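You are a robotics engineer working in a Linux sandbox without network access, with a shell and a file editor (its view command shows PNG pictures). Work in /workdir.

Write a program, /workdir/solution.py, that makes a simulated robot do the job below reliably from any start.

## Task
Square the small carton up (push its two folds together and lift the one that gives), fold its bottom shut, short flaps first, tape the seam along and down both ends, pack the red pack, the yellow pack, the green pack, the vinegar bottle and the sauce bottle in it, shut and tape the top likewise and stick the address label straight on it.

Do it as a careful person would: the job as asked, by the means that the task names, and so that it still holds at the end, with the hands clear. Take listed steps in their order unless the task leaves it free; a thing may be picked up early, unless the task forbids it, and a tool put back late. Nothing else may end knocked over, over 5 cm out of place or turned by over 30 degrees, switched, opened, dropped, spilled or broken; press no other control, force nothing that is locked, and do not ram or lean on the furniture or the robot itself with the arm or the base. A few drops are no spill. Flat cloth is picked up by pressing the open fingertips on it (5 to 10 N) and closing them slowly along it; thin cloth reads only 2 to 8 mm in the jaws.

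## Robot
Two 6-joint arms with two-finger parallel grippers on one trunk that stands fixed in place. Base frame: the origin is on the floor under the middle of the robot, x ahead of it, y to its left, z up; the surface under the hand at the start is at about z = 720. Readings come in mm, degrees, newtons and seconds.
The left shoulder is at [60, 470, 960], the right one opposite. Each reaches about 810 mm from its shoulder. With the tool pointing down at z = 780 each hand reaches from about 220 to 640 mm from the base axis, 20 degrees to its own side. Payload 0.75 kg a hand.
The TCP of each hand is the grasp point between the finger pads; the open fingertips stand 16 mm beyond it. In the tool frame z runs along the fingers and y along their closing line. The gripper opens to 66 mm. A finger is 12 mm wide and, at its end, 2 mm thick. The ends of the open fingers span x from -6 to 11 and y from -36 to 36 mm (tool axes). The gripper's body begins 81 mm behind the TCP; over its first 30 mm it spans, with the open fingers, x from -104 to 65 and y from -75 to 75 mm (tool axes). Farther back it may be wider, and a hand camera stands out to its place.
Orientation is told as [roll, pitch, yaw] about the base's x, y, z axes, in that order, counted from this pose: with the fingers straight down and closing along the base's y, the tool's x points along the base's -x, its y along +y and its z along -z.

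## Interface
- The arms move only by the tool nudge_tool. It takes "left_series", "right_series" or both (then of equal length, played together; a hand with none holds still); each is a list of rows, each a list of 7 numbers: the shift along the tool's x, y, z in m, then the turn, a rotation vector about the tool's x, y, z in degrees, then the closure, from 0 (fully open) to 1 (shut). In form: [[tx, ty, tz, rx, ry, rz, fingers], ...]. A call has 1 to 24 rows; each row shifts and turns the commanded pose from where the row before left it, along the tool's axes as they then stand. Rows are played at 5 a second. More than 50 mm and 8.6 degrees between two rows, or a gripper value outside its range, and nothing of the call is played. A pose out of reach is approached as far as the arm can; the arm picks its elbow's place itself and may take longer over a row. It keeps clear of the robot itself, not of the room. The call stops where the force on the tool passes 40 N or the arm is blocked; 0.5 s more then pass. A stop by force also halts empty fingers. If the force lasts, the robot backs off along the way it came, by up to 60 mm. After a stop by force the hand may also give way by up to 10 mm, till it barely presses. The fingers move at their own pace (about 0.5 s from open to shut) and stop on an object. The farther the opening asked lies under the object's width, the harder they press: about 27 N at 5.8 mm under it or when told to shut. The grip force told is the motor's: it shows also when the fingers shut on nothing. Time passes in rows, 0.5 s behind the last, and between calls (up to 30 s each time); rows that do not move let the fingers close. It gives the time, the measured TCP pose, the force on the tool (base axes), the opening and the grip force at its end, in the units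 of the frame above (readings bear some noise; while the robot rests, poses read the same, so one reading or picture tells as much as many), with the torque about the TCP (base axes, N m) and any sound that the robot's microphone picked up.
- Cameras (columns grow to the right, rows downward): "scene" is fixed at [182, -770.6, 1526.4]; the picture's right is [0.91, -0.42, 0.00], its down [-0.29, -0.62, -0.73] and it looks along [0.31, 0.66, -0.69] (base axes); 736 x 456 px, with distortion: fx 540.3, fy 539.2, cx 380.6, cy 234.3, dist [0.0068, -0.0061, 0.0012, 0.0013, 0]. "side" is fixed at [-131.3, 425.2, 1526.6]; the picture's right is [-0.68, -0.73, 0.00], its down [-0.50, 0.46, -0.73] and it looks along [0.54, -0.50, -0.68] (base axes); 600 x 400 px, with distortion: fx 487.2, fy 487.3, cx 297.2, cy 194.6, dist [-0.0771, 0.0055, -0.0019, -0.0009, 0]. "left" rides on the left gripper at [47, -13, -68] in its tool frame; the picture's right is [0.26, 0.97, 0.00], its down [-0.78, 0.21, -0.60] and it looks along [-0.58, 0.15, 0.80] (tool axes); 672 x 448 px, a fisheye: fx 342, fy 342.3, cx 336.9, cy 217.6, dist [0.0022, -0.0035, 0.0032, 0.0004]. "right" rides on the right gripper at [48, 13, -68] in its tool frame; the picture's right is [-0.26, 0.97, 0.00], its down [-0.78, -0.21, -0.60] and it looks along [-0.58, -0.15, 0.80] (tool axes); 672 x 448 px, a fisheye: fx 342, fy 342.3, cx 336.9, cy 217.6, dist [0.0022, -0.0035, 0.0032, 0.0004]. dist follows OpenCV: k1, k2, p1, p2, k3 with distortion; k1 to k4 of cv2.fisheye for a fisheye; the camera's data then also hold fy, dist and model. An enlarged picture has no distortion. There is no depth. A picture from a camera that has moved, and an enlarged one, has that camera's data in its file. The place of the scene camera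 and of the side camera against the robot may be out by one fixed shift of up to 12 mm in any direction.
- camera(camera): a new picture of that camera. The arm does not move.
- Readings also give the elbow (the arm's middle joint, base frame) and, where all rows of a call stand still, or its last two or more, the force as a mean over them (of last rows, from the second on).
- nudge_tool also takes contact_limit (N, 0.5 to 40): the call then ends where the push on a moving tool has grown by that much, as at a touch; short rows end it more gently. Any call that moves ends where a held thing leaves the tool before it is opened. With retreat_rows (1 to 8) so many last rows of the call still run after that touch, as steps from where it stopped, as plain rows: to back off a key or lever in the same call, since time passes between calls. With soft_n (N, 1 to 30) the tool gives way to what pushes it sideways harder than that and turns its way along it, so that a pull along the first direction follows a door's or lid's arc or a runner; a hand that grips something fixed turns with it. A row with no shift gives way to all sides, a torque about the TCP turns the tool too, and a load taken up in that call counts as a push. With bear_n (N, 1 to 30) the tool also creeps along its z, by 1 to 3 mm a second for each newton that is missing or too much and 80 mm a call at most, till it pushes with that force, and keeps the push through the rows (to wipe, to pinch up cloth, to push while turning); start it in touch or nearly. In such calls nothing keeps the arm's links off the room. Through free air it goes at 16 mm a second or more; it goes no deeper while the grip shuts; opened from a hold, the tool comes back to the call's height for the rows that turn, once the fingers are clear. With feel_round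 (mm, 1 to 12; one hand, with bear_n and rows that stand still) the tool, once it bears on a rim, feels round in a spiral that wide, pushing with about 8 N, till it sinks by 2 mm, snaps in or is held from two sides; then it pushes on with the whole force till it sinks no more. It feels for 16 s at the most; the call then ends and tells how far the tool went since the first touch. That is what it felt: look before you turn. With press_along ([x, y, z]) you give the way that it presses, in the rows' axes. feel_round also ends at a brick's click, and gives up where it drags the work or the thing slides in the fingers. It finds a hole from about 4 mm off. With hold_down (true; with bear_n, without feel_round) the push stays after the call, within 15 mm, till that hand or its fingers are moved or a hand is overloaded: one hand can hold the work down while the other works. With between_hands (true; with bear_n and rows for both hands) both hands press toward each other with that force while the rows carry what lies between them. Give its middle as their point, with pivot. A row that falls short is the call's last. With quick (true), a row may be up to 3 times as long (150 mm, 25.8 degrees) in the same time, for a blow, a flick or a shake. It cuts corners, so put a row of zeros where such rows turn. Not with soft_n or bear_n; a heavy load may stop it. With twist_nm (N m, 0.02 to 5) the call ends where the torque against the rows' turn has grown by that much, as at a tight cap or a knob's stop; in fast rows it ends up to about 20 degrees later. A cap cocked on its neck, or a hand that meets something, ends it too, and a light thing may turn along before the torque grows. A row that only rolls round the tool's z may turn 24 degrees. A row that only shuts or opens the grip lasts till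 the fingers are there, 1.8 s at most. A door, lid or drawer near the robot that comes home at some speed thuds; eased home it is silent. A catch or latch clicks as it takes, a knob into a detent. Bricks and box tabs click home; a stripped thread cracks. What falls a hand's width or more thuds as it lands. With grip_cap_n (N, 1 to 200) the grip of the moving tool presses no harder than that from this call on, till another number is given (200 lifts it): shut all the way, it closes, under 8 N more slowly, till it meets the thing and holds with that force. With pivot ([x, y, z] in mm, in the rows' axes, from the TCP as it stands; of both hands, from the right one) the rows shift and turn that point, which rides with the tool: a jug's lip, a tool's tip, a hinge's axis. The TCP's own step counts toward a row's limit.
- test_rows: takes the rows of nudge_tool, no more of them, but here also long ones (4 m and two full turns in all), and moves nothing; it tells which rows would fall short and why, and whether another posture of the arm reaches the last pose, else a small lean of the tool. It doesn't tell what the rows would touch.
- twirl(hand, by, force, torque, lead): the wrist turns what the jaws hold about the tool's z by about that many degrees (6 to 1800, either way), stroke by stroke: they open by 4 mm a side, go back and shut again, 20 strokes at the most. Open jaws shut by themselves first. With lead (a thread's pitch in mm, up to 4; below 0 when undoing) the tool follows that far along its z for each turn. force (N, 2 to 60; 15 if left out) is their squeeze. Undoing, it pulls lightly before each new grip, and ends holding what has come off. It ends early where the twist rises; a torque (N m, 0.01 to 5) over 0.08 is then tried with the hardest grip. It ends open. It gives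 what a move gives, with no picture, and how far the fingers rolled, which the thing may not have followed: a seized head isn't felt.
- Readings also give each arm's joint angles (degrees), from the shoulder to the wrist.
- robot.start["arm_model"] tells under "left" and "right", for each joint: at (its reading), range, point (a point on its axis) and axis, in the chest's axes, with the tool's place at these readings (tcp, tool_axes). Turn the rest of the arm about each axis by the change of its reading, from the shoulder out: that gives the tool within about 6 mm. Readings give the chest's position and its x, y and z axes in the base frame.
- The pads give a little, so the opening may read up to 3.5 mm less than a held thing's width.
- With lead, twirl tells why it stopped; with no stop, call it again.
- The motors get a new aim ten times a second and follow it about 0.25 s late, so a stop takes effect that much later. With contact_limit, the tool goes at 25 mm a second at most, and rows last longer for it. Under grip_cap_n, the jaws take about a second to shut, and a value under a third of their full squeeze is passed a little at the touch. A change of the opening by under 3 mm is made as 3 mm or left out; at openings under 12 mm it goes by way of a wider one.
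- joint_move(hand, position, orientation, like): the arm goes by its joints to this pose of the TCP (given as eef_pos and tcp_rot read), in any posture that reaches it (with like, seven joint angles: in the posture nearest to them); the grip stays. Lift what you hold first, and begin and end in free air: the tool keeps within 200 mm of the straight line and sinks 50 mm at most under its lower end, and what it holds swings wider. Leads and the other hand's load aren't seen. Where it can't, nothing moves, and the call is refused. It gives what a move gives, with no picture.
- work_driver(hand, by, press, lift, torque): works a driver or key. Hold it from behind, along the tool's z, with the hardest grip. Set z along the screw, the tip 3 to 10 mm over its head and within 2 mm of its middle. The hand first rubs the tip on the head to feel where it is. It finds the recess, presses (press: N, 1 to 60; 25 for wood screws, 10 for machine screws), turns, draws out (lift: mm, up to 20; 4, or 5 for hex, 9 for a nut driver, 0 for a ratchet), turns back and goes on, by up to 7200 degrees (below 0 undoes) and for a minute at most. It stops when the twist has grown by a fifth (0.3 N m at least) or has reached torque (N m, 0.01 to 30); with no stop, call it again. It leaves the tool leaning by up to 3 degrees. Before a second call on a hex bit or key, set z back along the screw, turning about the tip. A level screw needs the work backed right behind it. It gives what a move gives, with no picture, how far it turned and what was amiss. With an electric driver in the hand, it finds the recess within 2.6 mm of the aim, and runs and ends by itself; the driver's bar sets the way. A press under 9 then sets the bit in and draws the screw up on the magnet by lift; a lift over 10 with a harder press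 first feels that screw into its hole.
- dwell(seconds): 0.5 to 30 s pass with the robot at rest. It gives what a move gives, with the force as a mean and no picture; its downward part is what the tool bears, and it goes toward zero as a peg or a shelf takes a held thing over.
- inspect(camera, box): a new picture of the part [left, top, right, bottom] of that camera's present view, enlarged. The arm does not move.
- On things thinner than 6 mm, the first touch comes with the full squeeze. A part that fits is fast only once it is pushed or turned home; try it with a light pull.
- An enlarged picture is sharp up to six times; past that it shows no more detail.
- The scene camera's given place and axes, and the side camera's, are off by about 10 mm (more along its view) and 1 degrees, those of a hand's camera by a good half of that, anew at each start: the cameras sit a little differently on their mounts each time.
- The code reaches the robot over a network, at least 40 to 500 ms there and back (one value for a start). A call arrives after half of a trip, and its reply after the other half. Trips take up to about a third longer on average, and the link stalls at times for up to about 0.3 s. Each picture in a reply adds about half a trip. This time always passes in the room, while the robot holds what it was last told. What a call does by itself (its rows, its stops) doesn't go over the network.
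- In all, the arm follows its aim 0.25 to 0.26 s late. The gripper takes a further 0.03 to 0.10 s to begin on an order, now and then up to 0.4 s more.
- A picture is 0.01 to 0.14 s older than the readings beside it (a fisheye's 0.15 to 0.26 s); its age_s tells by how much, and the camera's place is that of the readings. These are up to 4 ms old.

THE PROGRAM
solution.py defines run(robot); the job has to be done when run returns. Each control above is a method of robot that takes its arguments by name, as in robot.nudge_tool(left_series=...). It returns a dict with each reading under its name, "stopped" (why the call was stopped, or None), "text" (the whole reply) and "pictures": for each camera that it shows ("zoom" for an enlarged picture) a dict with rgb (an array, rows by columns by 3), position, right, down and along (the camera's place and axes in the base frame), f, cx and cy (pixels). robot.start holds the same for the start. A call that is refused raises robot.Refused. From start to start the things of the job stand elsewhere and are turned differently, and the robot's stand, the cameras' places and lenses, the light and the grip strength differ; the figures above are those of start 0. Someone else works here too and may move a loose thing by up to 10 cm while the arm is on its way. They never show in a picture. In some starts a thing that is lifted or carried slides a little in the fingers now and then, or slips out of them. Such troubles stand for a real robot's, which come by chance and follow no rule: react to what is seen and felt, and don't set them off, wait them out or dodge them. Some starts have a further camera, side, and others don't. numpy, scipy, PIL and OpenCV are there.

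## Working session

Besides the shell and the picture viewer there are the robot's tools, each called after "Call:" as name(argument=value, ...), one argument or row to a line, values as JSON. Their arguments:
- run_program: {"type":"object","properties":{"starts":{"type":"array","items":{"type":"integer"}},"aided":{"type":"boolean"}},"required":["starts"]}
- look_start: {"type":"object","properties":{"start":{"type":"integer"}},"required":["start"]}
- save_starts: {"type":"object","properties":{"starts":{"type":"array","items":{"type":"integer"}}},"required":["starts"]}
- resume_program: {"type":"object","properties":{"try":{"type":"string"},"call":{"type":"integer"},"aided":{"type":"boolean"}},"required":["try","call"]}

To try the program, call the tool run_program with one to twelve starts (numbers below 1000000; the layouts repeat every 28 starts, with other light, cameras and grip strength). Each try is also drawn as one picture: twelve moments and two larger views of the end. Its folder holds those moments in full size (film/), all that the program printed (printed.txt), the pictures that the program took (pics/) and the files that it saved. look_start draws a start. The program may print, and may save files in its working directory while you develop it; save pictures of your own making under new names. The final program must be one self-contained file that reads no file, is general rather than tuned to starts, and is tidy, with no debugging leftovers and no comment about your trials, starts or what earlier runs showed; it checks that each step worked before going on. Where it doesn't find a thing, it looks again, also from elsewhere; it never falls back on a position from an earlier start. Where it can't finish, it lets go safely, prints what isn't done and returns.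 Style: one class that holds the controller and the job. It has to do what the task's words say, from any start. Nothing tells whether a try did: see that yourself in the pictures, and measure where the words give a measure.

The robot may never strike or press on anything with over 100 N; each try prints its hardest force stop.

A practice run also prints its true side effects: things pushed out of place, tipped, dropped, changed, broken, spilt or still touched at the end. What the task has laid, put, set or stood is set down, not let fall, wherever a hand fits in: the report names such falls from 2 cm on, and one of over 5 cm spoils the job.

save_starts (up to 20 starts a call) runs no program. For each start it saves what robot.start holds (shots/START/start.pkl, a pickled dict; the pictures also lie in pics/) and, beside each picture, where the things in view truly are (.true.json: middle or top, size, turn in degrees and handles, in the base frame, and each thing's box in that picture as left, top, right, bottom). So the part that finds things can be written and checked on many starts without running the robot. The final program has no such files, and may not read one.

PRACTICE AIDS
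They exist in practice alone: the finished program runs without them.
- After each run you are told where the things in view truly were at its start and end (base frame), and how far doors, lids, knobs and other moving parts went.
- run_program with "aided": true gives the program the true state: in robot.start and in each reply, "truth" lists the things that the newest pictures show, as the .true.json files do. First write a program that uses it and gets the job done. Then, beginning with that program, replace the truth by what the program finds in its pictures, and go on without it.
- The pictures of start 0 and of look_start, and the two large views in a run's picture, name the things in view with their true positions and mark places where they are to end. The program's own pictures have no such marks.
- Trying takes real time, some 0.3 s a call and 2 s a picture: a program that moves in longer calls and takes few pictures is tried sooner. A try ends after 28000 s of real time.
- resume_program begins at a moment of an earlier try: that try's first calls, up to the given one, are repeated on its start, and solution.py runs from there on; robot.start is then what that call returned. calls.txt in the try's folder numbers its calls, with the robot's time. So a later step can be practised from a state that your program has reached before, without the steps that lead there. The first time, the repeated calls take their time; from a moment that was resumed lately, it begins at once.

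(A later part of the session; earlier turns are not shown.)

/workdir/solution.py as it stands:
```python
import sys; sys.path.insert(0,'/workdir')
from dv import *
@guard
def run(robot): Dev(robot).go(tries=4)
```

```bash
cd /workdir; cp /tmp/final_109.py solution.py; for d in runs/110_*; do echo "#### $d"; grep -n -i -E "trouble|STOP|SHORT |BARRED|MISS|GIVEN|FAILED|while|Error|stuck|at call|thud" $d/log.txt | cut -c1-190; done
```

```text
#### runs/110_start224
72:      191 short l e[-0.2  0.2 -1.5] F[ 1 -1  5] r e[ 1.6 -1.1  0.2] F[0 1 5] | bbf:-2 fbf:-2 lbf:99 lw:88 rbf:98 rw:88 c[309, -153, 864] -41 90
316:      837 short l e[-0.2  1.1 -3.9] F[0 1 3] r e[ 4.1 -2.5 -2.5] F[ 1 -1  6] | ftf:1 lbf:90 ltf:101 lw:89 rtf:101 rw:89 c[432, -100, 790] -39 90
417:stuck 0.67 [-2.5 -3.1 -3.5] -0.1
#### runs/110_start226
65:      165 short l e[-1.2 -1.6 -2.4] F[1 0 5] r e[ 4.1 -1.6 -0.1] F[2 0 6] | lbf:102 lw:91 rbf:99 rw:91 c[335, -144, 864] -41 90
304:      795 short l e[-1.   1.3 -1.8] F[ 1 -1  6] r e[ 5.  -1.8 -1.5] F[1 1 5] | ftf:1 lbf:90 ltf:102 lw:90 rtf:101 rw:90 c[439, -84, 790] -40 90
397:stuck 0.72 [ 1.6 -5.4 -4.6] 0.4
#### runs/110_start235
68:      175 short l e[-1.4 -1.9  0.5] F[ 4 -1  5] r e[ 2.1 -0.3  3.8] F[1 1 6] | lbf:99 lw:88 rbf:95 rw:88 c[325, -149, 864] -41 90
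94:   at call 221 in fold_long_flap < fold_flaps
95:Trouble in folding the bottom: a long flap does not fold
124:   at call 282 in fold_long_flap < fold_flaps
125:Trouble in folding the bottom: a long flap does not fold
126:   MISS box [293, 294] 0.14 at [312  -3 865] -2 moved [-72.7  83.7   1.9] 40.0 err [-32.9  11.7   0.9] 0.3 sh 0 [-4 -2 -3  1 87 85 21 29] | bbf:40 btf:1 fbf:22 lbf:86 lw:90 rbf:86 rw:90
129:   at call 299 in shift_box < bring_to_station < fold_flaps
130:Trouble in folding the bottom: there is no room to work on the carton
133:   at call 309 in shift_box < bring_to_station < fold_flaps
134:GIVEN UP folding the bottom there is no room to work on the carton
135:FAILED folding the bottom
#### runs/110_start236
75:      200 short l e[-0.2  0.2 -1.3] F[ 0 -1  4] r e[1.  1.1 2.6] F[0 1 4] | lbf:100 lw:89 rbf:95 rw:89 c[286, -159, 864] -43 90
308:      841 short l e[-1.2  1.8 -3.1] F[ 0 -1  5] r e[ 4.9 -1.6 -2.2] F[1 0 5] | ftf:1 lbf:90 ltf:102 lw:89 rtf:101 rw:89 c[420, -87, 790] -42 90
406:stuck 0.71 [-4.3 -2.4 -4.1] -0.7
#### runs/110_start237
58:      144 short l e[ 0.1  1.5 -1. ] F[3 0 5] r e[-1.5 -0.  -0.7] F[1 1 4] | bbf:-2 fbf:-2 lbf:94 lw:87 rbf:97 rw:87 c[285, -157, 864] -41 90
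99:   STOP 219 stopped in row 7 (right hand): the held thing left the tool; the commanded pose is now the measured one
101:   at call 219 in drive < follow < move < shift < take_gun < _take_gun < tape_seam
102:Trouble in taping the bottom: a move ended early (stopped in row 7 (right hand): the held thing left the tool; the commanded pose is now the measured one)
341:      872 short l e[ 0.2  3.1 -2.7] F[2 0 5] r e[ 3.3 -1.8 -2.5] F[1 0 6] | btf:1 ftf:1 ltf:98 lw:88 rbf:90 rtf:100 rw:88 c[409, -31, 790] -41 90
432:stuck 0.69 [ 1.1 -3.5 -3.1] 0.4
#### runs/110_start238
76:      200 short l e[-0.5 -2.3 -1.3] F[ 3 -3  4] r e[-1.1 -0.6 -0.5] F[0 2 5] | lbf:98 lw:88 rbf:98 rw:88 c[286, -153, 864] -42 90
365:      945 short l e[ 0.6  2.9 -1.3] F[ 2 -1  5] r e[ 4.9 -1.8 -2.3] F[ 1 -1  6] | ftf:1 ltf:99 lw:90 rbf:90 rtf:101 rw:90 c[407, -23, 790] -41 90
459:stuck 0.69 [-3.3 -4.1 -4. ] -0.3
#### runs/110_start239
66:      164 short l e[-0.8 -2.8 -0.3] F[ 2 -2  5] r e[ 3.8 -0.6 -1.2] F[1 1 5] | lbf:98 lw:88 rbf:101 rw:88 c[287, -158, 864] -41 90
304:      806 short l e[ 1.   2.6 -1.4] F[ 2 -1  5] r e[ 4.5 -1.9 -0.8] F[2 1 5] | ftf:1 lbf:90 ltf:100 lw:89 rtf:100 rw:89 c[426, -90, 790] -41 90
399:stuck 0.69 [-1.8 -5.1 -5.6] -0.1
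#### runs/110_start240
67:      171 short l e[-2.  -2.5 -0.9] F[ 2 -1  4] r e[-1.   0.7  2. ] F[0 1 5] | lbf:99 lw:89 rbf:96 rw:89 c[357, -154, 864] -46 90
170:   at call 363 in tape_seam
171:Trouble in taping the bottom: the tape does not lie along the seam and down both ends
233:   at call 485 in tape_seam
234:Trouble in taping the bottom: the tape does not lie along the seam and down both ends
473:      1186 short l e[-0.4  0.3 -1.8] F[-2  1  4] r e[ 1.6 -0.3 -0.2] F[2 1 5] | ftf:1 lbf:90 ltf:99 lw:90 rtf:98 rw:90 c[482, -89, 790] -41 90
580:stuck 0.65 [-2.7 -4.4 -4.9] 0.1
#### runs/110_start241
68:      171 short l e[-1.5 -0.9  0.8] F[ 2 -2  5] r e[3.  0.2 2.1] F[1 3 5] | lbf:99 lw:88 rbf:97 rw:88 c[328, -147, 864] -40 90
345:      937 short l e[-2.3  1.7 -4.4] F[-2  0  4] r e[ 6.1 -1.4 -2.9] F[1 0 6] | ftf:1 lbf:90 ltf:103 lw:89 rtf:102 rw:89 c[434, -48, 790] -42 90
428:   at call 1087 in tape_seam
429:Trouble in taping the top: the tape does not lie along the seam and down both ends
501:stuck 0.71 [ 1.1 -7.5 -4.5] -0.8
#### runs/110_start242
68:      169 short l e[ 0.1  2.4 -2. ] F[ 2 -1  5] r e[0.8 0.1 1.6] F[0 0 5] | lbf:101 lw:90 rbf:96 rw:90 c[315, -162, 864] -42 90
310:      803 short l e[0.6 0.5 0.1] F[ 3 -1  4] r e[ 4.  -0.8 -1.1] F[1 2 5] | ftf:1 lbf:90 ltf:99 lw:90 rtf:100 rw:90 c[433, -109, 790] -41 90
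406:stuck 0.71 [-2.  -3.2 -4.4] -0.6
#### runs/110_start243
75:      197 short l e[ 0.2 -1.1 -0. ] F[ 2 -1  5] r e[ 1.4  0.5 -0.8] F[1 1 5] | lbf:98 lw:89 rbf:99 rw:89 c[287, -162, 864] -41 90
315:      824 short l e[-0.7  0.3 -0.6] F[ 3 -1  4] r e[ 3.  -2.2 -1.9] F[2 0 6] | btf:1 ftf:1 ltf:98 lw:89 rbf:90 rtf:100 rw:89 c[422, -78, 790] -42 90
408:stuck 0.65 [-1.3 -2.1 -5. ] -0.3
#### runs/110_start244
65:      165 short l e[ 0.1  0.5 -0.9] F[1 0 6] r e[ 4.7 -0.5  0.4] F[2 0 5] | lbf:101 lw:89 rbf:99 rw:89 c[289, -160, 864] -41 90
305:      800 short l e[-1.1 -0.2 -1.5] F[ 2 -1  6] r e[ 5.6 -1.  -1. ] F[3 0 5] | btf:1 ftf:1 lbf:90 ltf:101 lw:89 rtf:100 rw:89 c[425, -91, 790] -42 90
384:   at call 949 in tape_seam
385:Trouble in taping the top: the tape does not lie along the seam and down both ends
457:stuck 0.72 [ 0.1  5.8 -4.1] 0.7
```

```bash
cd /workdir; sed -n '88,125p' runs/110_start237/log.txt | cut -c1-230; echo; grep " G " runs/110_start224/log.txt | cut -c1-200
```

```text
room 30 0
      G 210  tool [ 448.2 -503.6  807.7] w 65.8 g 0.1 F [1. 1. 1.] gun in tool [-11.4 -13.2  74.9] [492.0, -480.0, 749.0] 11.0 0 [720.0, 778.0]
      G 211  tool [ 449.1 -503.1  809.9] w 65.8 g 0.1 F [-0.  0. -3.] gun in tool [-13.7 -12.7  75.7] [492.0, -480.0, 749.0] 11.0 0 [720.0, 778.0]
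      G 212  tool [ 449.6 -504.7  810.8] w 65.8 g 0.1 F [ 0. -1. -3.] gun in tool [-14.4 -15.3  76.1] [492.0, -480.0, 749.0] 11.0 0 [720.0, 778.0]
   saw gun [213] 0.20 at [ 488 -477  716] 12 moved [ 0.1  1.6 -0.3] -0.5 err [-4.5  3.1 -4.5] 1.0
      G 214  tool [ 451.  -502.   740.4] w 65.8 g 0.1 F [-2.  1.  2.] gun in tool [ 36.3 -12.9  27.5] [492.0, -480.0, 749.0] 11.0 0 [720.0, 778.0]
      G 215  tool [ 451.2 -502.4  740.7] w 65.8 g 0.1 F [ 0. -0. -1.] gun in tool [ 35.9 -13.3  27.7] [492.0, -480.0, 749.0] 11.0 0 [720.0, 778.0]
      G 216  tool [ 446.4 -501.2  738.5] w 65.8 g 0.1 F [ 1.  0. -4.] gun in tool [ 40.8 -11.7  29. ] [492.0, -480.0, 749.0] 11.0 0 [720.0, 778.0]
      G 217  tool [ 450.8 -501.9  740.8] w 65.8 g 0.0 F [-1.  0. -3.] gun in tool [ 36.2 -12.7  27.9] [492.0, -480.0, 749.0] 11.0 0 [720.0, 778.0]
      G 218  tool [ 452.6 -502.5  742.2] w 21.8 g 33.1 F [-2. -1. -0.] gun in tool [ 34.7 -14.6  28.5] [493.0, -479.0, 749.0] 11.0 0 [720.0, 779.0]
      218 ('gripped', 'gun', 21.8) r e[ 2.2 -1.6 -1.7] F[-1  2  0] | rbf:88 rw:88 c[286, -157, 864] -41 90
   STOP 219 stopped in row 7 (right hand): the held thing left the tool; the commanded pose is now the measured one
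      G 219  tool [ 453.3 -503.6  785. ] w 0.0 g 25.6 F [1. 1. 0.] gun in tool [ -3.6 -13.6  50.9] [486.0, -483.0, 749.0] 14.0 0 [720.0, 778.0]
   at call 219 in drive < follow < move < shift < take_gun < _take_gun < tape_seam
Trouble in taping the bottom: a move ended early (stopped in row 7 (right hand): the held thing left the tool; the commanded pose is now the measured one)
   saw box [228, 229] 0.26 at [338 -99 860] -41 moved [ 0.4  1.7 -1. ] 0.2 err [ 2.3  1.7 -4.1] 0.0 sh 0 [-4  2 -4  2 87 87 44 48] | bbf:53 fbf:47 lbf:88 lw:88 rbf:88 rw:88
   saw gun [233, 236] 0.23 at [ 480 -482  719] 14 moved [14.6  3.8 -1.4] 2.5 err [-5.6  1.5 -1.4] 0.4
room 30 0
      G 239  tool [ 473.5 -371.2  923.1] w 66.0 g 0.1 F [ 0. -0.  2.] gun in tool [-207.     5.1   10.3] [486.0, -483.0, 749.0] 14.0 0 [720.0, 778.0]
      G 240  tool [ 442.  -505.4  811.3] w 66.0 g 0.0 F [ 0. -1.  1.] gun in tool [-13.5 -10.5  77.6] [486.0, -483.0, 749.0] 14.0 0 [720.0, 778.0]
      G 241  tool [ 443.8 -507.8  812.8] w 66.0 g 0.1 F [-1.  0. -2.] gun in tool [-15.9 -13.3  77.7] [486.0, -483.0, 749.0] 14.0 0 [720.0, 778.0]
      G 242  tool [ 444.6 -508.   813.8] w 66.0 g 0.1 F [-1.  1. -1.] gun in tool [-17.4 -13.7  77.8] [486.0, -483.0, 749.0] 14.0 0 [720.0, 778.0]
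   saw gun [243] 0.22 at [ 480 -481  718] 14 moved [ 0.1  0.8 -0.8] -0.0 err [-5.5  2.3 -2.2] 0.4
      G 244  tool [ 444.9 -507.9  743. ] w 66.0 g 0.1 F [-2.  1.  3.] gun in tool [ 35.3 -13.8  30.3] [486.0, -483.0, 749.0] 14.0 0 [720.0, 778.0]
      G 245  tool [ 445.8 -508.   743. ] w 21.8 g 32.7 F [-4.  0.  2.] gun in tool [ 34.7 -15.1  29.9] [486.0, -482.0, 749.0] 13.0 0 [720.0, 778.0]
      245 ('gripped', 'gun', 21.8) r e[ 1.6 -0.9 -0.2] F[-3  3 -2] | rbf:88 rw:88 c[286, -157, 864] -41 90
      G 246  tool [ 442.6 -506.7  781.8] w 21.8 g 33.0 F [ 2. -1. -9.] gun in tool [ 33.9 -15.5  31.2] [483.0, -480.0, 786.0] 14.0 3 [749.0, 823.0]
      G 247  tool [ 443.5 -507.8  842.3] w 21.8 g 33.0 F [ 2. -0. -8.] gun in tool [ 33.5 -16.   31.5] [484.0, -481.0, 846.0] 14.0 3 [808.0, 884.0]
   saw box [254] 0.41 at [333 -96 861] -42 moved [-4.7  2.8  1.3] -0.9 err [-3.2  5.3 -2.8] -0.8 sh 0 [-4  2 -4  2 87 87 46 51] | bbf:53 fbf:47 lbf:88 lw:88 rbf:88
      267 [152 100  82   0   0] 0 roller [152.1  -1.   98.7] F [ 1  6 -1] w 21.8 | 284, -159, 864] -41 90
   grip 0.24 [ 3.4 -0.3 -3.4] [ 0.   1.3 -0.1]
      270 [150  12  82   0   0] 0 roller [150.5  -0.6  12.8] F [ 0  1 -3] w 21.8 | 284, -159, 864] -41 90
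      271 [134  12  82   0   0] 0 roller [134.    0.3  10.6] F [ 1  6 -2] w 21.8 | 284, -159, 864] -41 90
      272 [124  12  82  -6   0] 1 roller [113.5  -0.4  10.2] F [ 7  4 -2] w 22.2 | 283, -160, 864] -41 90 heard: rip
      273 [124  56  82  -8   0] 1 roller [109.7  -0.8  52.4] F [ 8  2 -7] w 22.9 | 283, -160, 864] -41 90 heard: rip
      274 [124  72  82  -3   0] 1 roller [112.    2.2  74.2] F [ 1 -4 -6] w 22.4 | 283, -160, 864] -41 90
      275 [122  88  82   0   0] 0 roller [120.8   0.9  89.3] F [-1 -4 -8] w 21.8 | 283, -160, 864] -41 90
      276 [98 90 82  0  0] 0 roller [98.1 -1.3 89.7] F [ 1  6 -2] w 21.8 | 283, -160, 864] -41 90

      G 249  tool [ 509.  -600.   812.3] w 65.8 g 0.1 F [-0.  0.  2.] gun in tool [-14.6 -19.3  78.2] [552.0, -571.0, 749.0] 12.0 0 [720.0, 778.0]
      G 250  tool [ 509.4 -599.7  812. ] w 65.8 g 0.0 F [ 0. -1. -2.] gun in tool [-14.8 -19.2  77.6] [552.0, -571.0, 749.0] 12.0 0 [720.0, 778.0]
      G 251  tool [ 512.3 -599.   815.6] w 65.8 g 0.1 F [ 1. -0. -4.] gun in tool [-19.6 -19.4  77.7] [552.0, -571.0, 749.0] 12.0 0 [720.0, 778.0]
      G 252  tool [ 512.6 -599.3  816. ] w 65.8 g 0.2 F [ 2. -1. -2.] gun in tool [-20.1 -19.7  77.7] [552.0, -571.0, 749.0] 12.0 0 [720.0, 778.0]
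      G 254  tool [ 511.3 -600.4  745.2] w 65.8 g 0.0 F [-1.  1.  2.] gun in tool [ 33.5 -20.4  31.5] [552.0, -571.0, 749.0] 12.0 0 [720.0, 778.0]
      G 255  tool [ 511.  -600.1  744. ] w 65.8 g 0.0 F [ 0. -0.  1.] gun in tool [ 34.5 -20.1  31. ] [552.0, -571.0, 749.0] 12.0 0 [720.0, 778.0]
      G 256  tool [ 509.7 -599.3  743.4] w 21.7 g 33.0 F [-0. -1.  2.] gun in tool [ 35.  -19.3  30.7] [551.0, -571.0, 749.0] 12.0 0 [720.0, 778.0]
      G 257  tool [ 507.5 -597.   779.7] w 21.7 g 33.2 F [ 4. -2. -9.] gun in tool [ 35.4 -19.8  30.8] [549.0, -568.0, 785.0] 12.0 1 [754.0, 816.0]
      G 258  tool [ 507.4 -595.3  838.8] w 21.7 g 33.5 F [ 2. -1. -7.] gun in tool [ 34.8 -20.2  31.4] [549.0, -566.0, 843.0] 12.0 1 [811.0, 875.0]
      G 900  tool [ 506.3 -598.9  813.4] w 65.5 g 0.0 F [ 1. -1.  1.] gun in tool [ -7.9 -18.1  86.8] [560.0, -569.0, 749.0] 12.0 0 [720.0, 778.0]
      G 901  tool [ 510.1 -600.6  814.4] w 65.5 g 0.0 F [-4.  0.  2.] gun in tool [-11.7 -20.9  84.8] [560.0, -569.0, 749.0] 12.0 0 [720.0, 778.0]
      G 902  tool [ 510.7 -600.1  814.6] w 65.5 g 0.0 F [-2.  1.  1.] gun in tool [-12.3 -20.6  84.4] [560.0, -569.0, 749.0] 12.0 0 [720.0, 778.0]
      G 904  tool [ 518.  -595.2  744.1] w 65.5 g 0.1 F [-2.  1.  3.] gun in tool [ 34.7 -17.   31.3] [560.0, -569.0, 749.0] 12.0 0 [720.0, 778.0]
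      G 905  tool [ 518.6 -595.5  744.8] w 65.5 g 0.0 F [ 2. -1.  1.] gun in tool [ 33.7 -17.3  31.5] [560.0, -569.0, 749.0] 12.0 0 [720.0, 778.0]
      G 906  tool [ 515.3 -596.5  742.3] w 65.5 g 0.0 F [ 1. -1. -1.] gun in tool [ 38.  -18.1  32. ] [560.0, -569.0, 749.0] 12.0 0 [720.0, 778.0]
      G 907  tool [ 516.6 -597.5  743. ] w 65.5 g 0.0 F [ 0.  1. -3.] gun in tool [ 36.8 -19.4  31.7] [560.0, -569.0, 749.0] 12.0 0 [720.0, 778.0]
      G 908  tool [ 517.7 -598.1  744. ] w 21.7 g 33.3 F [ 1. -0. -0.] gun in tool [ 35.6 -19.8  31.7] [560.0, -569.0, 749.0] 12.0 1 [720.0, 779.0]
      G 909  tool [ 515.3 -596.2  779.1] w 21.7 g 33.2 F [ 3. -2. -8.] gun in tool [ 35.1 -20.1  31.3] [557.0, -567.0, 784.0] 12.0 0 [754.0, 815.0]
      G 910  tool [ 513.4 -596.3  839.8] w 21.7 g 32.8 F [ 2. -1. -7.] gun in tool [ 35.4 -20.3  30.9] [555.0, -567.0, 845.0] 12.0 1 [813.0, 876.0]
```

```bash
cd /workdir; sed -n '60,135p' runs/110_start235/log.txt | cut -c1-200; cat src/m_flaps.py
```

```text
      139 20 l e[ 0.7  1.7 -0.5] F[-10   0   1] r e[3.1 1.  1.5] F[ 9 -8  0] | lw:88 rw:88 c[330, -146, 884] -41 89
      140 down l e[-1.4 -1.9  0.2] F[-17   2   3] r e[0.8 0.2 3.4] F[12 -1  4] | lw:87 rw:87 c[327, -147, 865] -40 90
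   leap left 145 [ 44.8 -14.5 132.6 -11.   10.7  75.3] [ 0.1 -0.1  0.1 -2.1 -0.3  2.5]
   leap left 147 [ 43.8 -14.5 131.  -10.4  15.   72.8] [-0.1 -0.1 -0.2  0.8 -0.2 -0.6]
   saw box [152, 153] 0.31 at [382 -85 864] -38 moved [-3.  -0.5  0.2] 2.5 err [8.3 3.8 0.2] 1.5 sh 4 [-1 -1 -1 -1 -3 -4 -1 -3] | lw:87 rw:87
== 3 folding the bottom call 153 t 245 cpu 75
room 15 0
   saw box [159, 160] 0.22 at [382 -84 862] -39 moved [-0.   1.4 -2.7] -0.5 err [ 7.8  5.6 -2.4] 1.0 sh 4 [ 0 -3 -1  0 -2 -4  0 -2] | lw:87 rw:87
      175 short l e[-1.4 -1.9  0.5] F[ 4 -1  5] r e[ 2.1 -0.3  3.8] F[1 1 6] | lbf:99 lw:88 rbf:95 rw:88 c[325, -149, 864] -41 90
      186 ('roll', 72) l e[ 0.3 -5.9  2.5] F[-5  2 16] r e[0.6 3.9 2. ] F[-1 -5 16] | bbf:22 fbf:28 lbf:95 lw:88 rbf:96 rw:88 c[324, -149, 864] -41 90
      187 ('roll', 82) l e[-0.1 -8.2  1.8] F[ 0  2 14] r e[0.4 3.9 1.4] F[ 0 -2 15] | bbf:33 fbf:38 lbf:95 lw:88 rbf:96 rw:88 c[323, -150, 864] -41 90
      188 ('roll', 89) l e[-0.6 -7.9  1. ] F[ 0  2 14] r e[0.4 3.5 0.4] F[ 0 -3 15] | bbf:39 fbf:44 lbf:95 lw:88 rbf:96 rw:88 c[323, -150, 864] -42 90
      189 ('roll', 95) l e[-0.4 -7.8  0.4] F[-1  2 14] r e[0.4 4.3 0.4] F[-2 -5 15] | bbf:44 fbf:48 lbf:96 lw:88 rbf:96 rw:88 c[323, -150, 864] -42 90
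      193 out l e[ 1.  -1.3  0.9] F[ 1  1 -2] r e[0.4 4.7 0.7] F[ 0 -2 14] | bbf:20 fbf:47 lbf:88 lw:88 rbf:96 rw:88 c[323, -149, 864] -42 90
      202 ('long', 23, 21, 0) l e[1.2 0.4 4.3] F[-1  1  1] | bbf:20 fbf:47 lbf:88 lw:88 rbf:96 rw:88 c[323, -149, 864] -42 90
      203 ('long', 32, 28, 1) l e[2.5 2.6 2.2] F[-1  3  2] | bbf:27 fbf:47 lbf:88 lw:88 rbf:96 rw:88 c[323, -149, 864] -42 90
      204 ('long', 39, 34, 2) l e[ 2.8  8.  -2.8] F[1 4 5] | bbf:33 fbf:47 lbf:88 lw:88 rbf:96 rw:88 c[323, -149, 864] -42 90
      205 ('long', 45, 38, 3) l e[ 2.9 12.4 -6. ] F[3 4 7] | bbf:37 fbf:47 lbf:88 lw:88 rbf:96 rw:88 c[323, -150, 864] -42 90
      206 ('long', 49, 43, 4) l e[ 2.8 11.8 -6. ] F[ 2  4 10] | bbf:43 fbf:47 lbf:88 lw:88 rbf:96 rw:88 c[323, -150, 864] -42 90
      207 ('long', 54, 48, 5) l e[ 2.3 12.8 -4.6] F[ 1  4 13] | bbf:49 fbf:47 lbf:88 lw:88 rbf:96 rw:88 c[323, -150, 864] -42 90
      208 ('long', 59, 51, 6) l e[ 2.3 13.6 -2.3] F[ 1  2 18] | bbf:51 fbf:47 lbf:88 lw:88 rbf:96 rw:88 c[323, -150, 864] -42 90
      209 ('long', 62, 52, 7) l e[ 2.3 14.1 -0.5] F[-3  3 18] | bbf:53 fbf:47 lbf:88 lw:88 rbf:96 rw:88 c[323, -150, 864] -42 90
      210 ('long', 63, 53, 7) l e[ 2.2 13.9 -0.1] F[-1  3 21] | bbf:54 fbf:47 lbf:88 lw:88 rbf:96 rw:88 c[323, -150, 864] -42 90
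      211 ('long', 64, 54, 7) l e[ 2.2 14.3  1. ] F[-4  5 20] | bbf:54 fbf:47 lbf:88 lw:88 rbf:96 rw:88 c[323, -150, 864] -42 90
      212 ('long', 65, 54, 7) l e[ 2.2 14.2  1.1] F[-4  4 20] | bbf:54 fbf:47 lbf:88 lw:88 rbf:96 rw:88 c[323, -150, 864] -42 90
      213 ('long', 65, 54, 7) l e[ 2.2 14.3  1.2] F[-6  5 20] | bbf:55 fbf:47 lbf:88 lw:88 rbf:96 rw:88 c[323, -150, 864] -42 90
      214 ('long', 65, 54, 7) l e[ 2.2 14.2  1.2] F[-7  5 20] | bbf:55 fbf:47 lbf:88 lw:88 rbf:96 rw:88 c[323, -150, 864] -42 90
      215 ('long', 65, 54, 7) l e[ 2.2 14.2  1.5] F[-7  5 20] | bbf:55 fbf:47 lbf:88 lw:88 rbf:96 rw:88 c[323, -150, 864] -42 90
      216 ('long', 65, 54, 7) l e[ 2.2 14.1  1.3] F[-6  5 20] | bbf:55 fbf:47 lbf:88 lw:88 rbf:96 rw:88 c[323, -150, 864] -42 90
      217 ('long', 65, 54, 7) l e[ 2.2 14.   1.7] F[-6  4 20] | bbf:55 fbf:47 lbf:88 lw:88 rbf:96 rw:88 c[323, -150, 864] -42 90
      218 ('long', 65, 55, 7) l e[ 2.2 13.8  1.6] F[-4  3 20] | bbf:55 fbf:47 lbf:88 lw:88 rbf:96 rw:88 c[323, -150, 864] -42 90
      219 ('long', 66, 55, 7) l e[ 2.2 13.9  1.8] F[-4  4 20] | bbf:56 fbf:47 lbf:88 lw:88 rbf:96 rw:88 c[323, -150, 864] -42 90
      220 ('long', 66, 55, 7) l e[ 2.2 13.8  1.7] F[-4  3 20] | bbf:56 fbf:47 lbf:88 lw:88 rbf:96 rw:88 c[323, -150, 864] -42 90
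      221 ('long', 66, 55, 7) l e[ 2.2 13.8  1.9] F[-4  4 20] | bbf:56 fbf:47 lbf:88 lw:88 rbf:96 rw:88 c[323, -150, 864] -42 90
   at call 221 in fold_long_flap < fold_flaps
Trouble in folding the bottom: a long flap does not fold
   saw box [229, 230] 0.28 at [383 -87 865] -42 moved [ 1.3 -2.5  3.3] -2.9 err [6.3 6.5 0.9] 0.2 sh 0 [-2 -1 -3  1 87 87 24 30] | bbf:28 btf:2 fbf:24 lbf:84 lw:90 rbf:84 rw:90
room 13 0
   saw box [235, 236] 0.22 at [385 -87 863] -42 moved [ 1.7 -0.4 -1.9] 0.2 err [ 8.2  6.  -1.1] 0.3 sh 0 [-4 -2 -3  1 87 85 21 29] | bbf:28 fbf:24 lbf:84 lw:90 rbf:84 rw:90
      248 ('roll', 72) l e[-0.2 -8.9  6.4] F[ 1  1 17] r e[2.8 2.5 0.8] F[-1 -2 14] | bbf:90 fbf:31 lbf:90 lw:89 rbf:96 rw:89 c[323, -155, 864] -41 90
      249 ('roll', 82) l e[-0.2 -9.8  5.5] F[-2  3 18] r e[3.  2.2 0.1] F[ 0 -3 14] | bbf:90 fbf:40 lbf:90 lw:90 rbf:96 rw:90 c[322, -156, 864] -41 90
      250 ('roll', 89) l e[ -0.7 -10.7   4.9] F[-3  2 18] r e[ 3.5  2.6 -0.8] F[ 0 -4 14] | bbf:90 fbf:46 lbf:90 lw:90 rbf:96 rw:90 c[322, -156, 864] -41 90
      251 ('roll', 95) l e[-0.8 -9.2  5. ] F[-5  4 19] r e[ 2.9  2.2 -0.4] F[-2 -5 13] | bbf:90 fbf:47 lbf:90 lw:90 rbf:96 rw:90 c[322, -156, 864] -42 90
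      255 out l e[ -0.4  -8.8 -23.1] F[ 12  -5 -11] r e[-25.5   8.1   3.1] F[-10   3   8] | bbf:33 fbf:47 lbf:89 lw:92 rbf:94 rw:92 c[302, -100, 865] -30 76
      263 ('long', 23, 23, 0) l e[-1.2 -0.8  3.2] F[-6  1 -1] | bbf:27 fbf:24 ftf:2 lbf:84 lw:90 rbf:84 rw:90 c[343, -78, 864] 5 90
      264 ('long', 32, 37, -1) l e[-2.4 -6.5  1.4] F[0 0 2] | bbf:27 fbf:24 ftf:2 lbf:84 lw:90 rbf:84 rw:90 c[342, -80, 864] 3 90
      265 ('long', 41, 51, -3) l e[-5.3 -7.7 -5.4] F[1 1 3] | bbf:28 fbf:25 ftf:2 lbf:84 lw:90 rbf:84 rw:90 c[342, -80, 864] 3 90
      266 ('long', 50, 56, -4) l e[-4.3 -4.2 -4.2] F[1 1 4] | bbf:28 fbf:26 ftf:2 lbf:84 lw:90 rbf:84 rw:90 c[342, -81, 864] 3 90
      267 ('long', 59, 64, -4) l e[-2.9 -0.9 -4.6] F[0 0 2] | bbf:29 fbf:29 ftf:1 lbf:84 lw:90 rbf:84 rw:90 c[341, -81, 864] 0 90
      268 ('long', 68, 68, -4) l e[-1.8  1.5 -0.1] F[1 0 6] | bbf:29 fbf:29 ftf:1 lbf:84 lw:90 rbf:84 rw:90 c[341, -81, 864] 0 90
      269 ('long', 77, 70, -2) l e[-0.6  2.2  6.3] F[0 1 8] | bbf:30 fbf:30 ftf:2 lbf:84 lw:90 rbf:84 rw:90 c[341, -83, 864] 0 90
      270 ('long', 81, 78, -1) l e[-1.2  3.8  2.1] F[-3  1 10] | bbf:40 fbf:41 ftf:6 lbf:86 lw:90 rbf:86 rw:90 c[341, -90, 863] 0 89
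      271 ('long', 89, 80, 2) l e[0.6 2.5 7.7] F[ 2  0 14] | bbf:40 fbf:41 ftf:10 lbf:86 lw:90 rbf:86 rw:90 c[341, -93, 863] 0 90
      272 ('long', 90, 80, 5) l e[0.6 2.5 8.8] F[ 0  1 17] | bbf:40 fbf:41 ftf:10 lbf:86 lw:90 rbf:86 rw:90 c[341, -93, 863] 0 90
      273 ('long', 90, 80, 7) l e[0.7 2.6 8.7] F[ 0  1 20] | bbf:40 fbf:41 ftf:10 lbf:86 lw:90 rbf:86 rw:90 c[341, -93, 863] 0 90
      274 ('long', 90, 80, 7) l e[0.7 2.6 8.7] F[ 1  1 21] | bbf:40 fbf:41 ftf:10 lbf:86 lw:90 rbf:86 rw:90 c[341, -93, 863] -1 90
      275 ('long', 90, 80, 7) l e[0.6 2.6 8.7] F[ 1  2 22] | bbf:40 fbf:41 ftf:10 lbf:86 lw:90 rbf:86 rw:90 c[341, -93, 863] -1 90
      276 ('long', 90, 80, 7) l e[0.6 2.6 8.7] F[ 1  1 22] | bbf:40 fbf:41 ftf:10 lbf:86 lw:90 rbf:86 rw:90 c[341, -93, 863] -1 90
      277 ('long', 90, 80, 7) l e[0.6 2.6 8.6] F[ 0  1 23] | bbf:40 fbf:41 ftf:10 lbf:86 lw:90 rbf:86 rw:90 c[341, -93, 863] -1 90
      278 ('long', 90, 80, 7) l e[0.6 2.6 8.6] F[ 0  2 23] | bbf:40 fbf:41 ftf:10 lbf:86 lw:90 rbf:86 rw:90 c[341, -93, 863] -1 90
      279 ('long', 90, 80, 7) l e[0.6 2.6 8.6] F[ 1  0 23] | bbf:40 fbf:41 ftf:10 lbf:86 lw:90 rbf:86 rw:90 c[341, -93, 863] -1 90
      280 ('long', 90, 80, 7) l e[0.6 2.6 8.6] F[ 1  2 22] | bbf:40 fbf:41 ftf:10 lbf:86 lw:90 rbf:86 rw:90 c[341, -93, 863] -1 90
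      281 ('long', 90, 80, 7) l e[0.5 2.6 8.6] F[ 1  1 22] | bbf:40 fbf:41 ftf:10 lbf:86 lw:90 rbf:86 rw:90 c[341, -93, 863] -1 90
      282 ('long', 90, 80, 7) l e[0.5 2.7 8.6] F[ 0  1 23] | bbf:40 fbf:41 ftf:10 lbf:86 lw:90 rbf:86 rw:90 c[341, -93, 863] -1 90
   at call 282 in fold_long_flap < fold_flaps
Trouble in folding the bottom: a long flap does not fold
   MISS box [293, 294] 0.14 at [312  -3 865] -2 moved [-72.7  83.7   1.9] 40.0 err [-32.9  11.7   0.9] 0.3 sh 0 [-4 -2 -3  1 87 85 21 29] | bbf:40 btf:1 fbf:22 lbf:86 lw:90 rbf:86 rw:90
   saw box [294, 297, 298] 0.31 at [348  -8 865] -2 moved [-36.9  79.2   2.4] 39.8 err [2.7 7.2 1.3] 0.2 sh 0 [-3 -1 -2  1 87 83 19 37] | bbf:40 btf:1 fbf:22 lbf:86 lw:90 rbf:86
room -198 20
   at call 299 in shift_box < bring_to_station < fold_flaps
Trouble in folding the bottom: there is no room to work on the carton
   saw box [307, 308] 0.25 at [349  -5 865] -2 moved [ 0.6  2.4 -0.6] 0.3 err [3.7 9.6 0.8] 0.4 sh 0 [ 0 -1 -4  1 87 83 20 43] | bbf:40 btf:1 fbf:22 ftf:1 lbf:86 lw:90 rbf:86
room -198 20
   at call 309 in shift_box < bring_to_station < fold_flaps
GIVEN UP folding the bottom there is no room to work on the carton
FAILED folding the bottom
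    # ------------------------------------------------------------------ folding the flaps

    @staticmethod
    def flap_touch(hinge, inward, R, tip, angle, radius):
        """Tool pose that puts a fingertip on a flap folded by an angle, that fingertip, and the way it pushes."""
        radial, normal = sin(angle) * inward + cos(angle) * Z, cos(angle) * inward - sin(angle) * Z
        return touching(hinge + radius * radial - 2 * normal, R, tip), tip, normal

    def short_touch(self, hand, angle):
        s = SIDE[hand]
        R = axes(-Z + s * X * tan(25) - s * Y * tan(8), y=-X)
        return self.flap_touch(np.array([-110 * s, 0, 64]), s * X, R, (3, 18 * s, 16), angle, 56 - angle / 45)

    def long_touch(self, hand, angle, opening=36):
        s = SIDE[hand]
        R = axes(-Z - s * Y * tan(22) + s * X * tan(32), y=s * Y)
        return self.flap_touch(np.array([-18 * s, 75 * s, 68]), -s * Y, R, (3, opening / 2, 16), angle, 59 - angle / 13)

    @staticmethod
    def straddle(hand, roll):
        """A hand across a long flap's end: one finger lies on the short flap, the other rolls over the long one."""
        across = sin(roll) * np.array([-sin(29), 0, cos(29)]) - cos(roll) * Y
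        T = touching((75, -42, 63), axes((-cos(29), 0, -sin(29)), y=across), (3, -34, 16))
        return pose(R=rot(Z, 180 * (hand == 'left'))) @ T

    def flap_strokes(self, hand):
        """The poses that a hand goes through in folding the flaps, stroke by stroke."""
        return [[pose(50 * Z) @ self.short_touch(hand, -12)[0], *(self.short_touch(hand, a)[0] for a in (-12, 45, 98))],
                [pose(90 * Z) @ self.straddle(hand, 35), *(self.straddle(hand, roll) for roll in (35, 65, 95)),
                 self.straddle(hand, 62) @ pose(-80 * Z)],
                [pose(55 * Z) @ self.long_touch(hand, 8)[0], *(self.long_touch(hand, a)[0] for a in (8, 45, 90))]]

    def fold_short_flaps(self, box):
        """Both hands crease a short flap each."""
        self.settle({h: box @ self.short_touch(h, -12)[0] for h in HANDS}, tolerance=2)
        for angle in (-4, 4, 12, 20, 28, 36, 44, 52, 60, 75, 90, 97):
            touches = {h: self.short_touch(h, angle) for h in HANDS}
            force = np.interp(angle, [0, 15, 90], [0, 6, 4])
            self.move({h: box @ t[0] for h, t in touches.items()}, rows=3,
                      push={h: (force * box[:3, :3] @ t[2], t[1]) for h, t in touches.items()})
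        self.note('short', frame=box)  # dev
        self.move({h: box @ self.short_touch(h, 45)[0] for h in HANDS}, step=10, push=dict.fromkeys(HANDS, NO_PUSH))
        self.move({h: box @ pose(52 * Z) @ self.short_touch(h, -12)[0] for h in HANDS},
                  opening=dict.fromkeys(HANDS, OPENING), free=True)

    def start_long_flaps(self, box):
        """The hands hold the short flaps down from the ends and roll the long ones half over them."""
        self.come_down({h: pose(32 * Z) @ box @ self.straddle(h, 35) for h in HANDS}, 60, OPENING)
        self.move({h: box @ self.straddle(h, 35) for h in HANDS}, rows=7, push=dict.fromkeys(HANDS, (-13 * Z, TIP)))
        for roll in (50, 62, 72, 82, 89, 95):
            inward = np.interp(roll, [50, 85], [0, 3.5]) * box[:3, 1]
            self.move({h: box @ self.straddle(h, roll) for h in HANDS}, rows=4,
                      push={h: (-SIDE[h] * inward - 14 * Z, TIP) for h in HANDS})
            if roll>70: self.note(('roll',roll), frame=box)  # dev

    def leave_straddle(self, box, hand, roll):
        self.move({hand: box @ self.straddle(hand, roll)}, rows=5, push={hand: (-6 * Z, TIP)})
        self.move({hand: pose(4 * Z) @ box @ self.straddle(hand, roll)}, rows=3, push={hand: NO_PUSH})
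        self.move({hand: self.wanted(hand) @ pose(-80 * Z)}, step=10)
        self.shift({hand: 50 * Z}, free=True)

    def fold_long_flap(self, box, hand):
        """Folds a long flap flat and stays on it. The pad bears down along the flap, so that the box stays."""
        self.come_down({hand: box @ self.long_touch(hand, 8)[0]}, 55, 36)
        angle, extra = 14.0, 0.0
        for _ in range(20):
            angle = min(angle + 9, 90)
            T, tip, normal = self.long_touch(hand, angle)
            normal = box[:3, :3] @ normal
            force = np.interp(angle, [22, 48], [0, 8]) + extra
            down = min(0.6, tan(90 - angle)) * np.cross(SIDE[hand] * box[:3, 0], normal)
            self.move({hand: box @ T}, rows=3, push={hand: (force * (normal + down), tip)})
            at = place(inv(box) @ self.tool(hand), tip)
            reached = atan(75 - SIDE[hand] * at[1], at[2] - 68) + 2
            extra = np.clip(extra + 0.7 * self.shortfall(hand, normal) @ normal, -4, 7)
            self.note(('long', round(angle), round(reached), round(extra)), [hand], frame=box)  # dev
            if reached > 82:
                break
            angle = min(angle, reached + 2)
        else:
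            raise Trouble('a long flap does not fold')
        self.follow({hand: [box @ self.long_touch(hand, 90, width)[0] for width in (30, 24, 18, 12, 12)]},
                    opening={hand: [30, 24, 18, 12, 12]}, push={hand: (-17 * Z, TIP)})

    def fold_flaps(self):
        """Folds the upper flaps, short ones first, and creases them.

        A long flap jams on short ones that have sprung back, so these are held down till it lies over them.
        One hand always holds the box down while the other folds.
        """
        self.bring_to_station()
        box = self.hover('box', {h: pose(50 * Z) @ self.short_touch(h, -12)[0] for h in HANDS}, 36)
        folded = self.flaps[self.upper_end(), 2:].max()
        if folded < 20:
            self.fold_short_flaps(box)
        if folded < 42:
            self.start_long_flaps(box)
        for hand in HANDS:
            if folded < 42:
                self.leave_straddle(box, hand, 62)
            self.note('out', frame=box)  # dev
            self.fold_long_flap(box, hand)
            self.note('flat', frame=box)  # dev
        for angle, force in ((75, 5), (60, 1), (42, 0)):
            touches = {h: self.long_touch(h, angle, 12) for h in HANDS}
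            self.move({h: box @ t[0] for h, t in touches.items()}, rows=4,
                      push={h: (-force * Z, t[1]) for h, t in touches.items()})
            self.note(angle, frame=box)  # dev
        self.move({h: self.wanted(h) @ pose(-60 * Z) for h in HANDS}, free=True)
        self.note_flaps(87, 52)
        self.look_for('box', *HANDS)
        if self.flaps[self.upper_end()].min() < 35:
            raise Trouble('a flap has sprung back')

    @staticmethod
    def hold_touch(angle, u=-30):
        """The left hand with a fingertip on each long flap."""
        return touching((u, 0, 70 + 54 * cos(angle)), axes(-Z + X * tan(42), x=-X), (9, 0, 16))

    def shut_flaps(self):
        """The left hand presses both long flaps shut and stays on them. Returns the box's level frame."""
        box = self.hover('box', {'left': pose(52 * Z) @ self.hold_touch(42)}, OPENING)
        self.settle({'left': pose(12 * Z) @ box @ self.hold_touch(42)}, tolerance=2)
        for angle, force in ((50, 2), (58, 7), (66, 11), (75, 14), (85, 17), (90, 20)):
            self.move({'left': box @ self.hold_touch(angle)}, rows=3, push={'left': (-force * Z, TIP)},
                      opening={'left': min(OPENING, 150 - 108 * sin(angle))})
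        self.note_flaps(90, 90)
        return box
```

```bash
cd /workdir; sed -n '66,92p' runs/110_start226/log.txt | cut -c1-170; for d in runs/110_* runs/107_* runs/106_*; do echo -n "$(basename $d) "; awk '/ out l e/{if(n)printf "%d ", n; n=0} /\(.long./{n++} END{print n}' $d/log.txt; done
```

```text
      176 ('roll', 72) l e[ 0. -5.  2.] F[-2  1 14] r e[0.5 3.4 0.7] F[-1 -2 15] | bbf:26 fbf:25 lbf:94 lw:91 rbf:96 rw:91 c[334, -144, 864] -41 90
      177 ('roll', 82) l e[-0.9 -6.6  1.4] F[-2  2 15] r e[0.1 3.2 0.3] F[-2 -4 13] | bbf:36 fbf:35 lbf:94 lw:91 rbf:96 rw:91 c[334, -145, 864] -42 90
      178 ('roll', 89) l e[-0.7 -7.6  0.2] F[-6  3 14] r e[ 0.4  3.5 -0.8] F[-1 -4 12] | bbf:42 fbf:42 lbf:95 lw:91 rbf:96 rw:91 c[334, -145, 864] -42 90
      179 ('roll', 95) l e[-0.6 -6.5 -0.1] F[-4  2 16] r e[ 0.1  3.2 -0.9] F[-2 -5 12] | bbf:46 fbf:45 lbf:96 lw:91 rbf:96 rw:91 c[334, -144, 864] -42 90
      183 out l e[-0.8  0.7  0.3] F[ 1  0 -2] r e[ 0.   3.8 -0.7] F[-1 -3 12] | bbf:21 fbf:46 lbf:85 lw:91 rbf:96 rw:91 c[335, -144, 864] -42 90
      190 ('long', 23, 18, 1) l e[1.  4.9 1.4] F[-6  3 -1] | bbf:22 fbf:46 lbf:85 lw:91 rbf:96 rw:91 c[335, -144, 864] -42 90
      191 ('long', 29, 22, 2) l e[ 1.5  7.4 -0.3] F[-4  3  0] | bbf:26 fbf:46 lbf:86 lw:91 rbf:96 rw:91 c[335, -144, 864] -42 90
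      192 ('long', 33, 27, 3) l e[ 1.2  7.  -2.3] F[-4  5  3] | bbf:31 fbf:46 lbf:86 lw:91 rbf:96 rw:91 c[334, -144, 864] -41 90
      193 ('long', 38, 35, 3) l e[ 1.5  6.2 -4.5] F[0 4 8] | bbf:39 fbf:46 lbf:86 lw:90 rbf:96 rw:90 c[334, -145, 864] -41 90
      194 ('long', 46, 47, 3) l e[ 0.1  6.4 -7.9] F[ 4  2 10] | bbf:51 fbf:46 lbf:87 lw:90 rbf:96 rw:90 c[334, -145, 864] -41 90
      195 ('long', 55, 59, 2) l e[-0.5  6.6 -9. ] F[ 4  1 11] | bbf:64 fbf:46 lbf:88 lw:90 rbf:96 rw:90 c[334, -145, 864] -41 90
      196 ('long', 64, 70, 1) l e[-0.5  7.4 -9.1] F[ 4  0 10] | bbf:75 fbf:46 lbf:89 lw:90 rbf:96 rw:90 c[334, -145, 864] -41 90
      197 ('long', 73, 77, 0) l e[-0.6  8.7 -6.5] F[0 1 8] | bbf:82 fbf:46 lbf:89 lw:90 rbf:96 rw:90 c[334, -145, 864] -41 90
      198 ('long', 82, 85, -1) l e[-0.3  9.2 -3.9] F[-1  2 11] | bbf:90 fbf:46 lbf:90 lw:90 rbf:96 rw:90 c[334, -145, 864] -41 90
      199 flat l e[0.2 4.4 2.6] F[ 1  2 24] r e[-0.1  3.7 -0.8] F[ 1 -2 12] | bbf:90 btf:1 fbf:47 lbf:90 lw:90 rbf:96 rw:90 c[333, -145, 864] -41 90
      203 out l e[-0.   4.5  2.7] F[ 1  0 21] r e[ 0.5 -0.5 -0.3] F[-2 -1 -1] | bbf:90 btf:1 fbf:25 lbf:90 lw:90 rbf:90 rw:90 c[333, -145, 864] -41 90
      207 ('long', 23, 22, 1) r e[ 1.  -0.1  1.3] F[-2 -5  0] | bbf:90 btf:1 fbf:28 lbf:90 lw:90 rbf:90 rw:90 c[333, -145, 864] -41 90
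      208 ('long', 32, 33, -1) r e[ 1.   0.7 -1.5] F[-1 -6  1] | bbf:90 btf:1 fbf:38 lbf:90 lw:90 rbf:90 rw:90 c[334, -144, 864] -41 90
      209 ('long', 41, 42, -3) r e[ 1.2  0.4 -1.7] F[-1 -6  4] | bbf:90 btf:2 fbf:47 lbf:90 lw:90 rbf:90 rw:90 c[334, -144, 864] -41 90
      210 ('long', 50, 50, -3) r e[ 1.3 -0.4 -0.5] F[-1 -8  4] | bbf:90 btf:2 fbf:54 lbf:90 lw:90 rbf:90 rw:90 c[334, -144, 864] -41 90
      211 ('long', 59, 58, -3) r e[ 1.2 -0.9  0.1] F[-1 -7  5] | bbf:90 btf:2 fbf:63 lbf:90 lw:90 rbf:90 rw:90 c[334, -144, 864] -41 90
      212 ('long', 68, 68, -2) r e[ 1.2 -0.6 -0. ] F[-1 -6  5] | bbf:90 btf:2 fbf:72 lbf:90 lw:90 rbf:90 rw:90 c[334, -144, 864] -41 90
      213 ('long', 77, 78, -3) r e[ 1.5 -0.7 -1.2] F[1 0 6] | bbf:90 btf:2 fbf:82 lbf:90 lw:90 rbf:90 rw:90 c[334, -144, 864] -41 90
      214 ('long', 86, 87, -4) r e[ 1.5 -0.5 -1.2] F[ 1 -1  6] | bbf:90 btf:2 fbf:90 lbf:90 lw:90 rbf:90 rw:90 c[334, -144, 864] -41 90
      215 flat l e[-0.3  2.3  2.5] F[ 5 -2 17] r e[1.4 0.8 2.1] F[ 2  7 13] | bbf:90 btf:-1 fbf:90 lbf:90 lw:90 rbf:90 rw:90 c[332, -147, 864] -41 90
      216 75 l e[-2.7  3.3 -4.9] F[-1  0  1] r e[ 1.7 -0.9 -1. ] F[1 2 1] | bbf:83 btf:-1 fbf:80 lbf:89 lw:90 rbf:89 rw:90 c[332, -146, 864] -41 90
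      217 60 l e[-0.3  3.1 -3.3] F[ 0  1 -4] r e[1.3 0.7 0.6] F[ 0  0 -2] | bbf:67 fbf:67 lbf:88 lw:90 rbf:88 rw:90 c[333, -145, 864] -41 90
110_start224 8 8 10 8
110_start226 9 8 9 8
110_start235 20 20
110_start236 9 8 9 8
110_start237 8 8 8 8
110_start238 8 8 8 8
110_start239 9 8 9 8
110_start240 9 8 9 8
110_start241 9 8 9 8
110_start242 9 8 8 8
110_start243 9 8 9 8
110_start244 8 8 9 8
107_start196 8 8 8 8
107_start198 9 8 9 8
107_start200 8 8 9 8
107_start201 8 8 8 8
107_start202 9 8 9 8
107_start205 8 8 8 8
107_start206 9 8 9 8
107_start208 9 8 9 8
107_start210 8 8 8 8
107_start211 9 8 8 8
107_start212 9 8 9 8
107_start213 9 8
106_start143 9 8 8 8
106_start148 9 8 9 8
106_start153 8 8 8 8
106_start158 9 8 8 8
106_start163 8 8 8 8
106_start177 9 8
106_start190 8 8 8 8
106_start195 9 8 9 8
```

```bash
cd /workdir; ls runs/110_start235/pics/*.png | tail -22 | tr '\n' ' '; ls runs/110_start235/film; for s in 240 241 244; do grep -n -E "silence|taped|tail|   grip" runs/110_start$s/log.txt; done
```

```text
runs/110_start235/pics/079_left.png runs/110_start235/pics/080_right.png runs/110_start235/pics/088_left.png runs/110_start235/pics/089_right.png runs/110_start235/pics/146_left.png runs/110_start235/pics/147_right.png runs/110_start235/pics/153_left.png runs/110_start235/pics/154_right.png runs/110_start235/pics/179_left.png runs/110_start235/pics/180_right.png runs/110_start235/pics/187_left.png runs/110_start235/pics/188_right.png runs/110_start235/pics/263_left.png runs/110_start235/pics/264_right.png runs/110_start235/pics/270_left.png runs/110_start235/pics/271_right.png runs/110_start235/pics/332_left.png runs/110_start235/pics/333_right.png runs/110_start235/pics/336_left.png runs/110_start235/pics/337_right.png runs/110_start235/pics/347_left.png runs/110_start235/pics/348_right.png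 00_0s.png
01_27s.png
02_82s.png
03_99s.png
04_126s.png
05_156s.png
06_194s.png
07_240s.png
08_300s.png
09_351s.png
10_440s.png
11_536s.png
126:   grip 0.26 [-1.1  0.2 -1.4] [-0.1  1.3  0. ]
149:silence 45
163:   tail [358] 0000016777677775100
164:   tail [359] 3878887878787885100
165:taped [1.  0.4 1. ]
167:   tail [358, 362] 0000029898898986100
168:   tail [359, 363] 7878887888787783110
169:taped [1.  0.4 1. ]
190:   grip 0.25 [-2.3  0.  -3.3] [ 0.2  1.2 -0. ]
213:silence 44
226:   tail [480] 0000016667767664100
227:   tail [481] 288788788788878????
228:taped [1.  0.4 1. ]
230:   tail [480, 484] 0000028878888986110
231:   tail [481, 485] 8888888888888883110
232:taped [1.  0.4 1. ]
253:   grip 0.23 [-3.   0.  -4.3] [ 0.   1.6 -0. ]
276:silence 43
288:   tail [595] 7777777777777776100
289:   tail [596] 18887878787778?????
290:taped [1. 1. 1.]
519:   grip 0.23 [ 2.6  0.2 -5.1] [-0.1  1.8  0. ]
542:silence 44
554:   tail [1336] 7777777777777774000
555:   tail [1337] 177565566565555????
556:taped [1. 1. 1.]
115:   grip 0.24 [ 1.5 -0.4 -1.7] [ 0.2  0.5 -0. ]
138:silence 59
153:   tail [330] 6566666666666666300
154:   tail [331] 1388676877788478610
155:taped [1. 1. 1.]
391:   grip 0.25 [-1.3 -0.3  7.5] [ 0.1 -2.6 -0. ]
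414:silence 147
448:   grip 0.24 [-0.7 -0.4  5.8] [ 0.1 -1.9 -0. ]
471:silence 61
486:   tail [1203] 8566666666766666640
487:   tail [1204] 1378798798988899410
488:taped [1. 1. 1.]
107:   grip 0.24 [-1.8 -0.1  7.3] [ 0.1 -3.2  0. ]
130:silence 43
146:   tail [318] 6877777777787887200
147:   tail [319] 0654556454444446111
148:taped [1. 1. 1.]
348:   grip 0.22 [-1.4 -0.1  7.2] [ 0.1 -2.8  0. ]
371:silence 103
403:   grip 0.21 [ 0.5 -0.   6.9] [ 0.1 -3.1  0. ]
426:silence 43
442:   tail [1060] 7576766676667667100
443:   tail [1061] 1878887788788887100
444:taped [1. 1. 1.]
```

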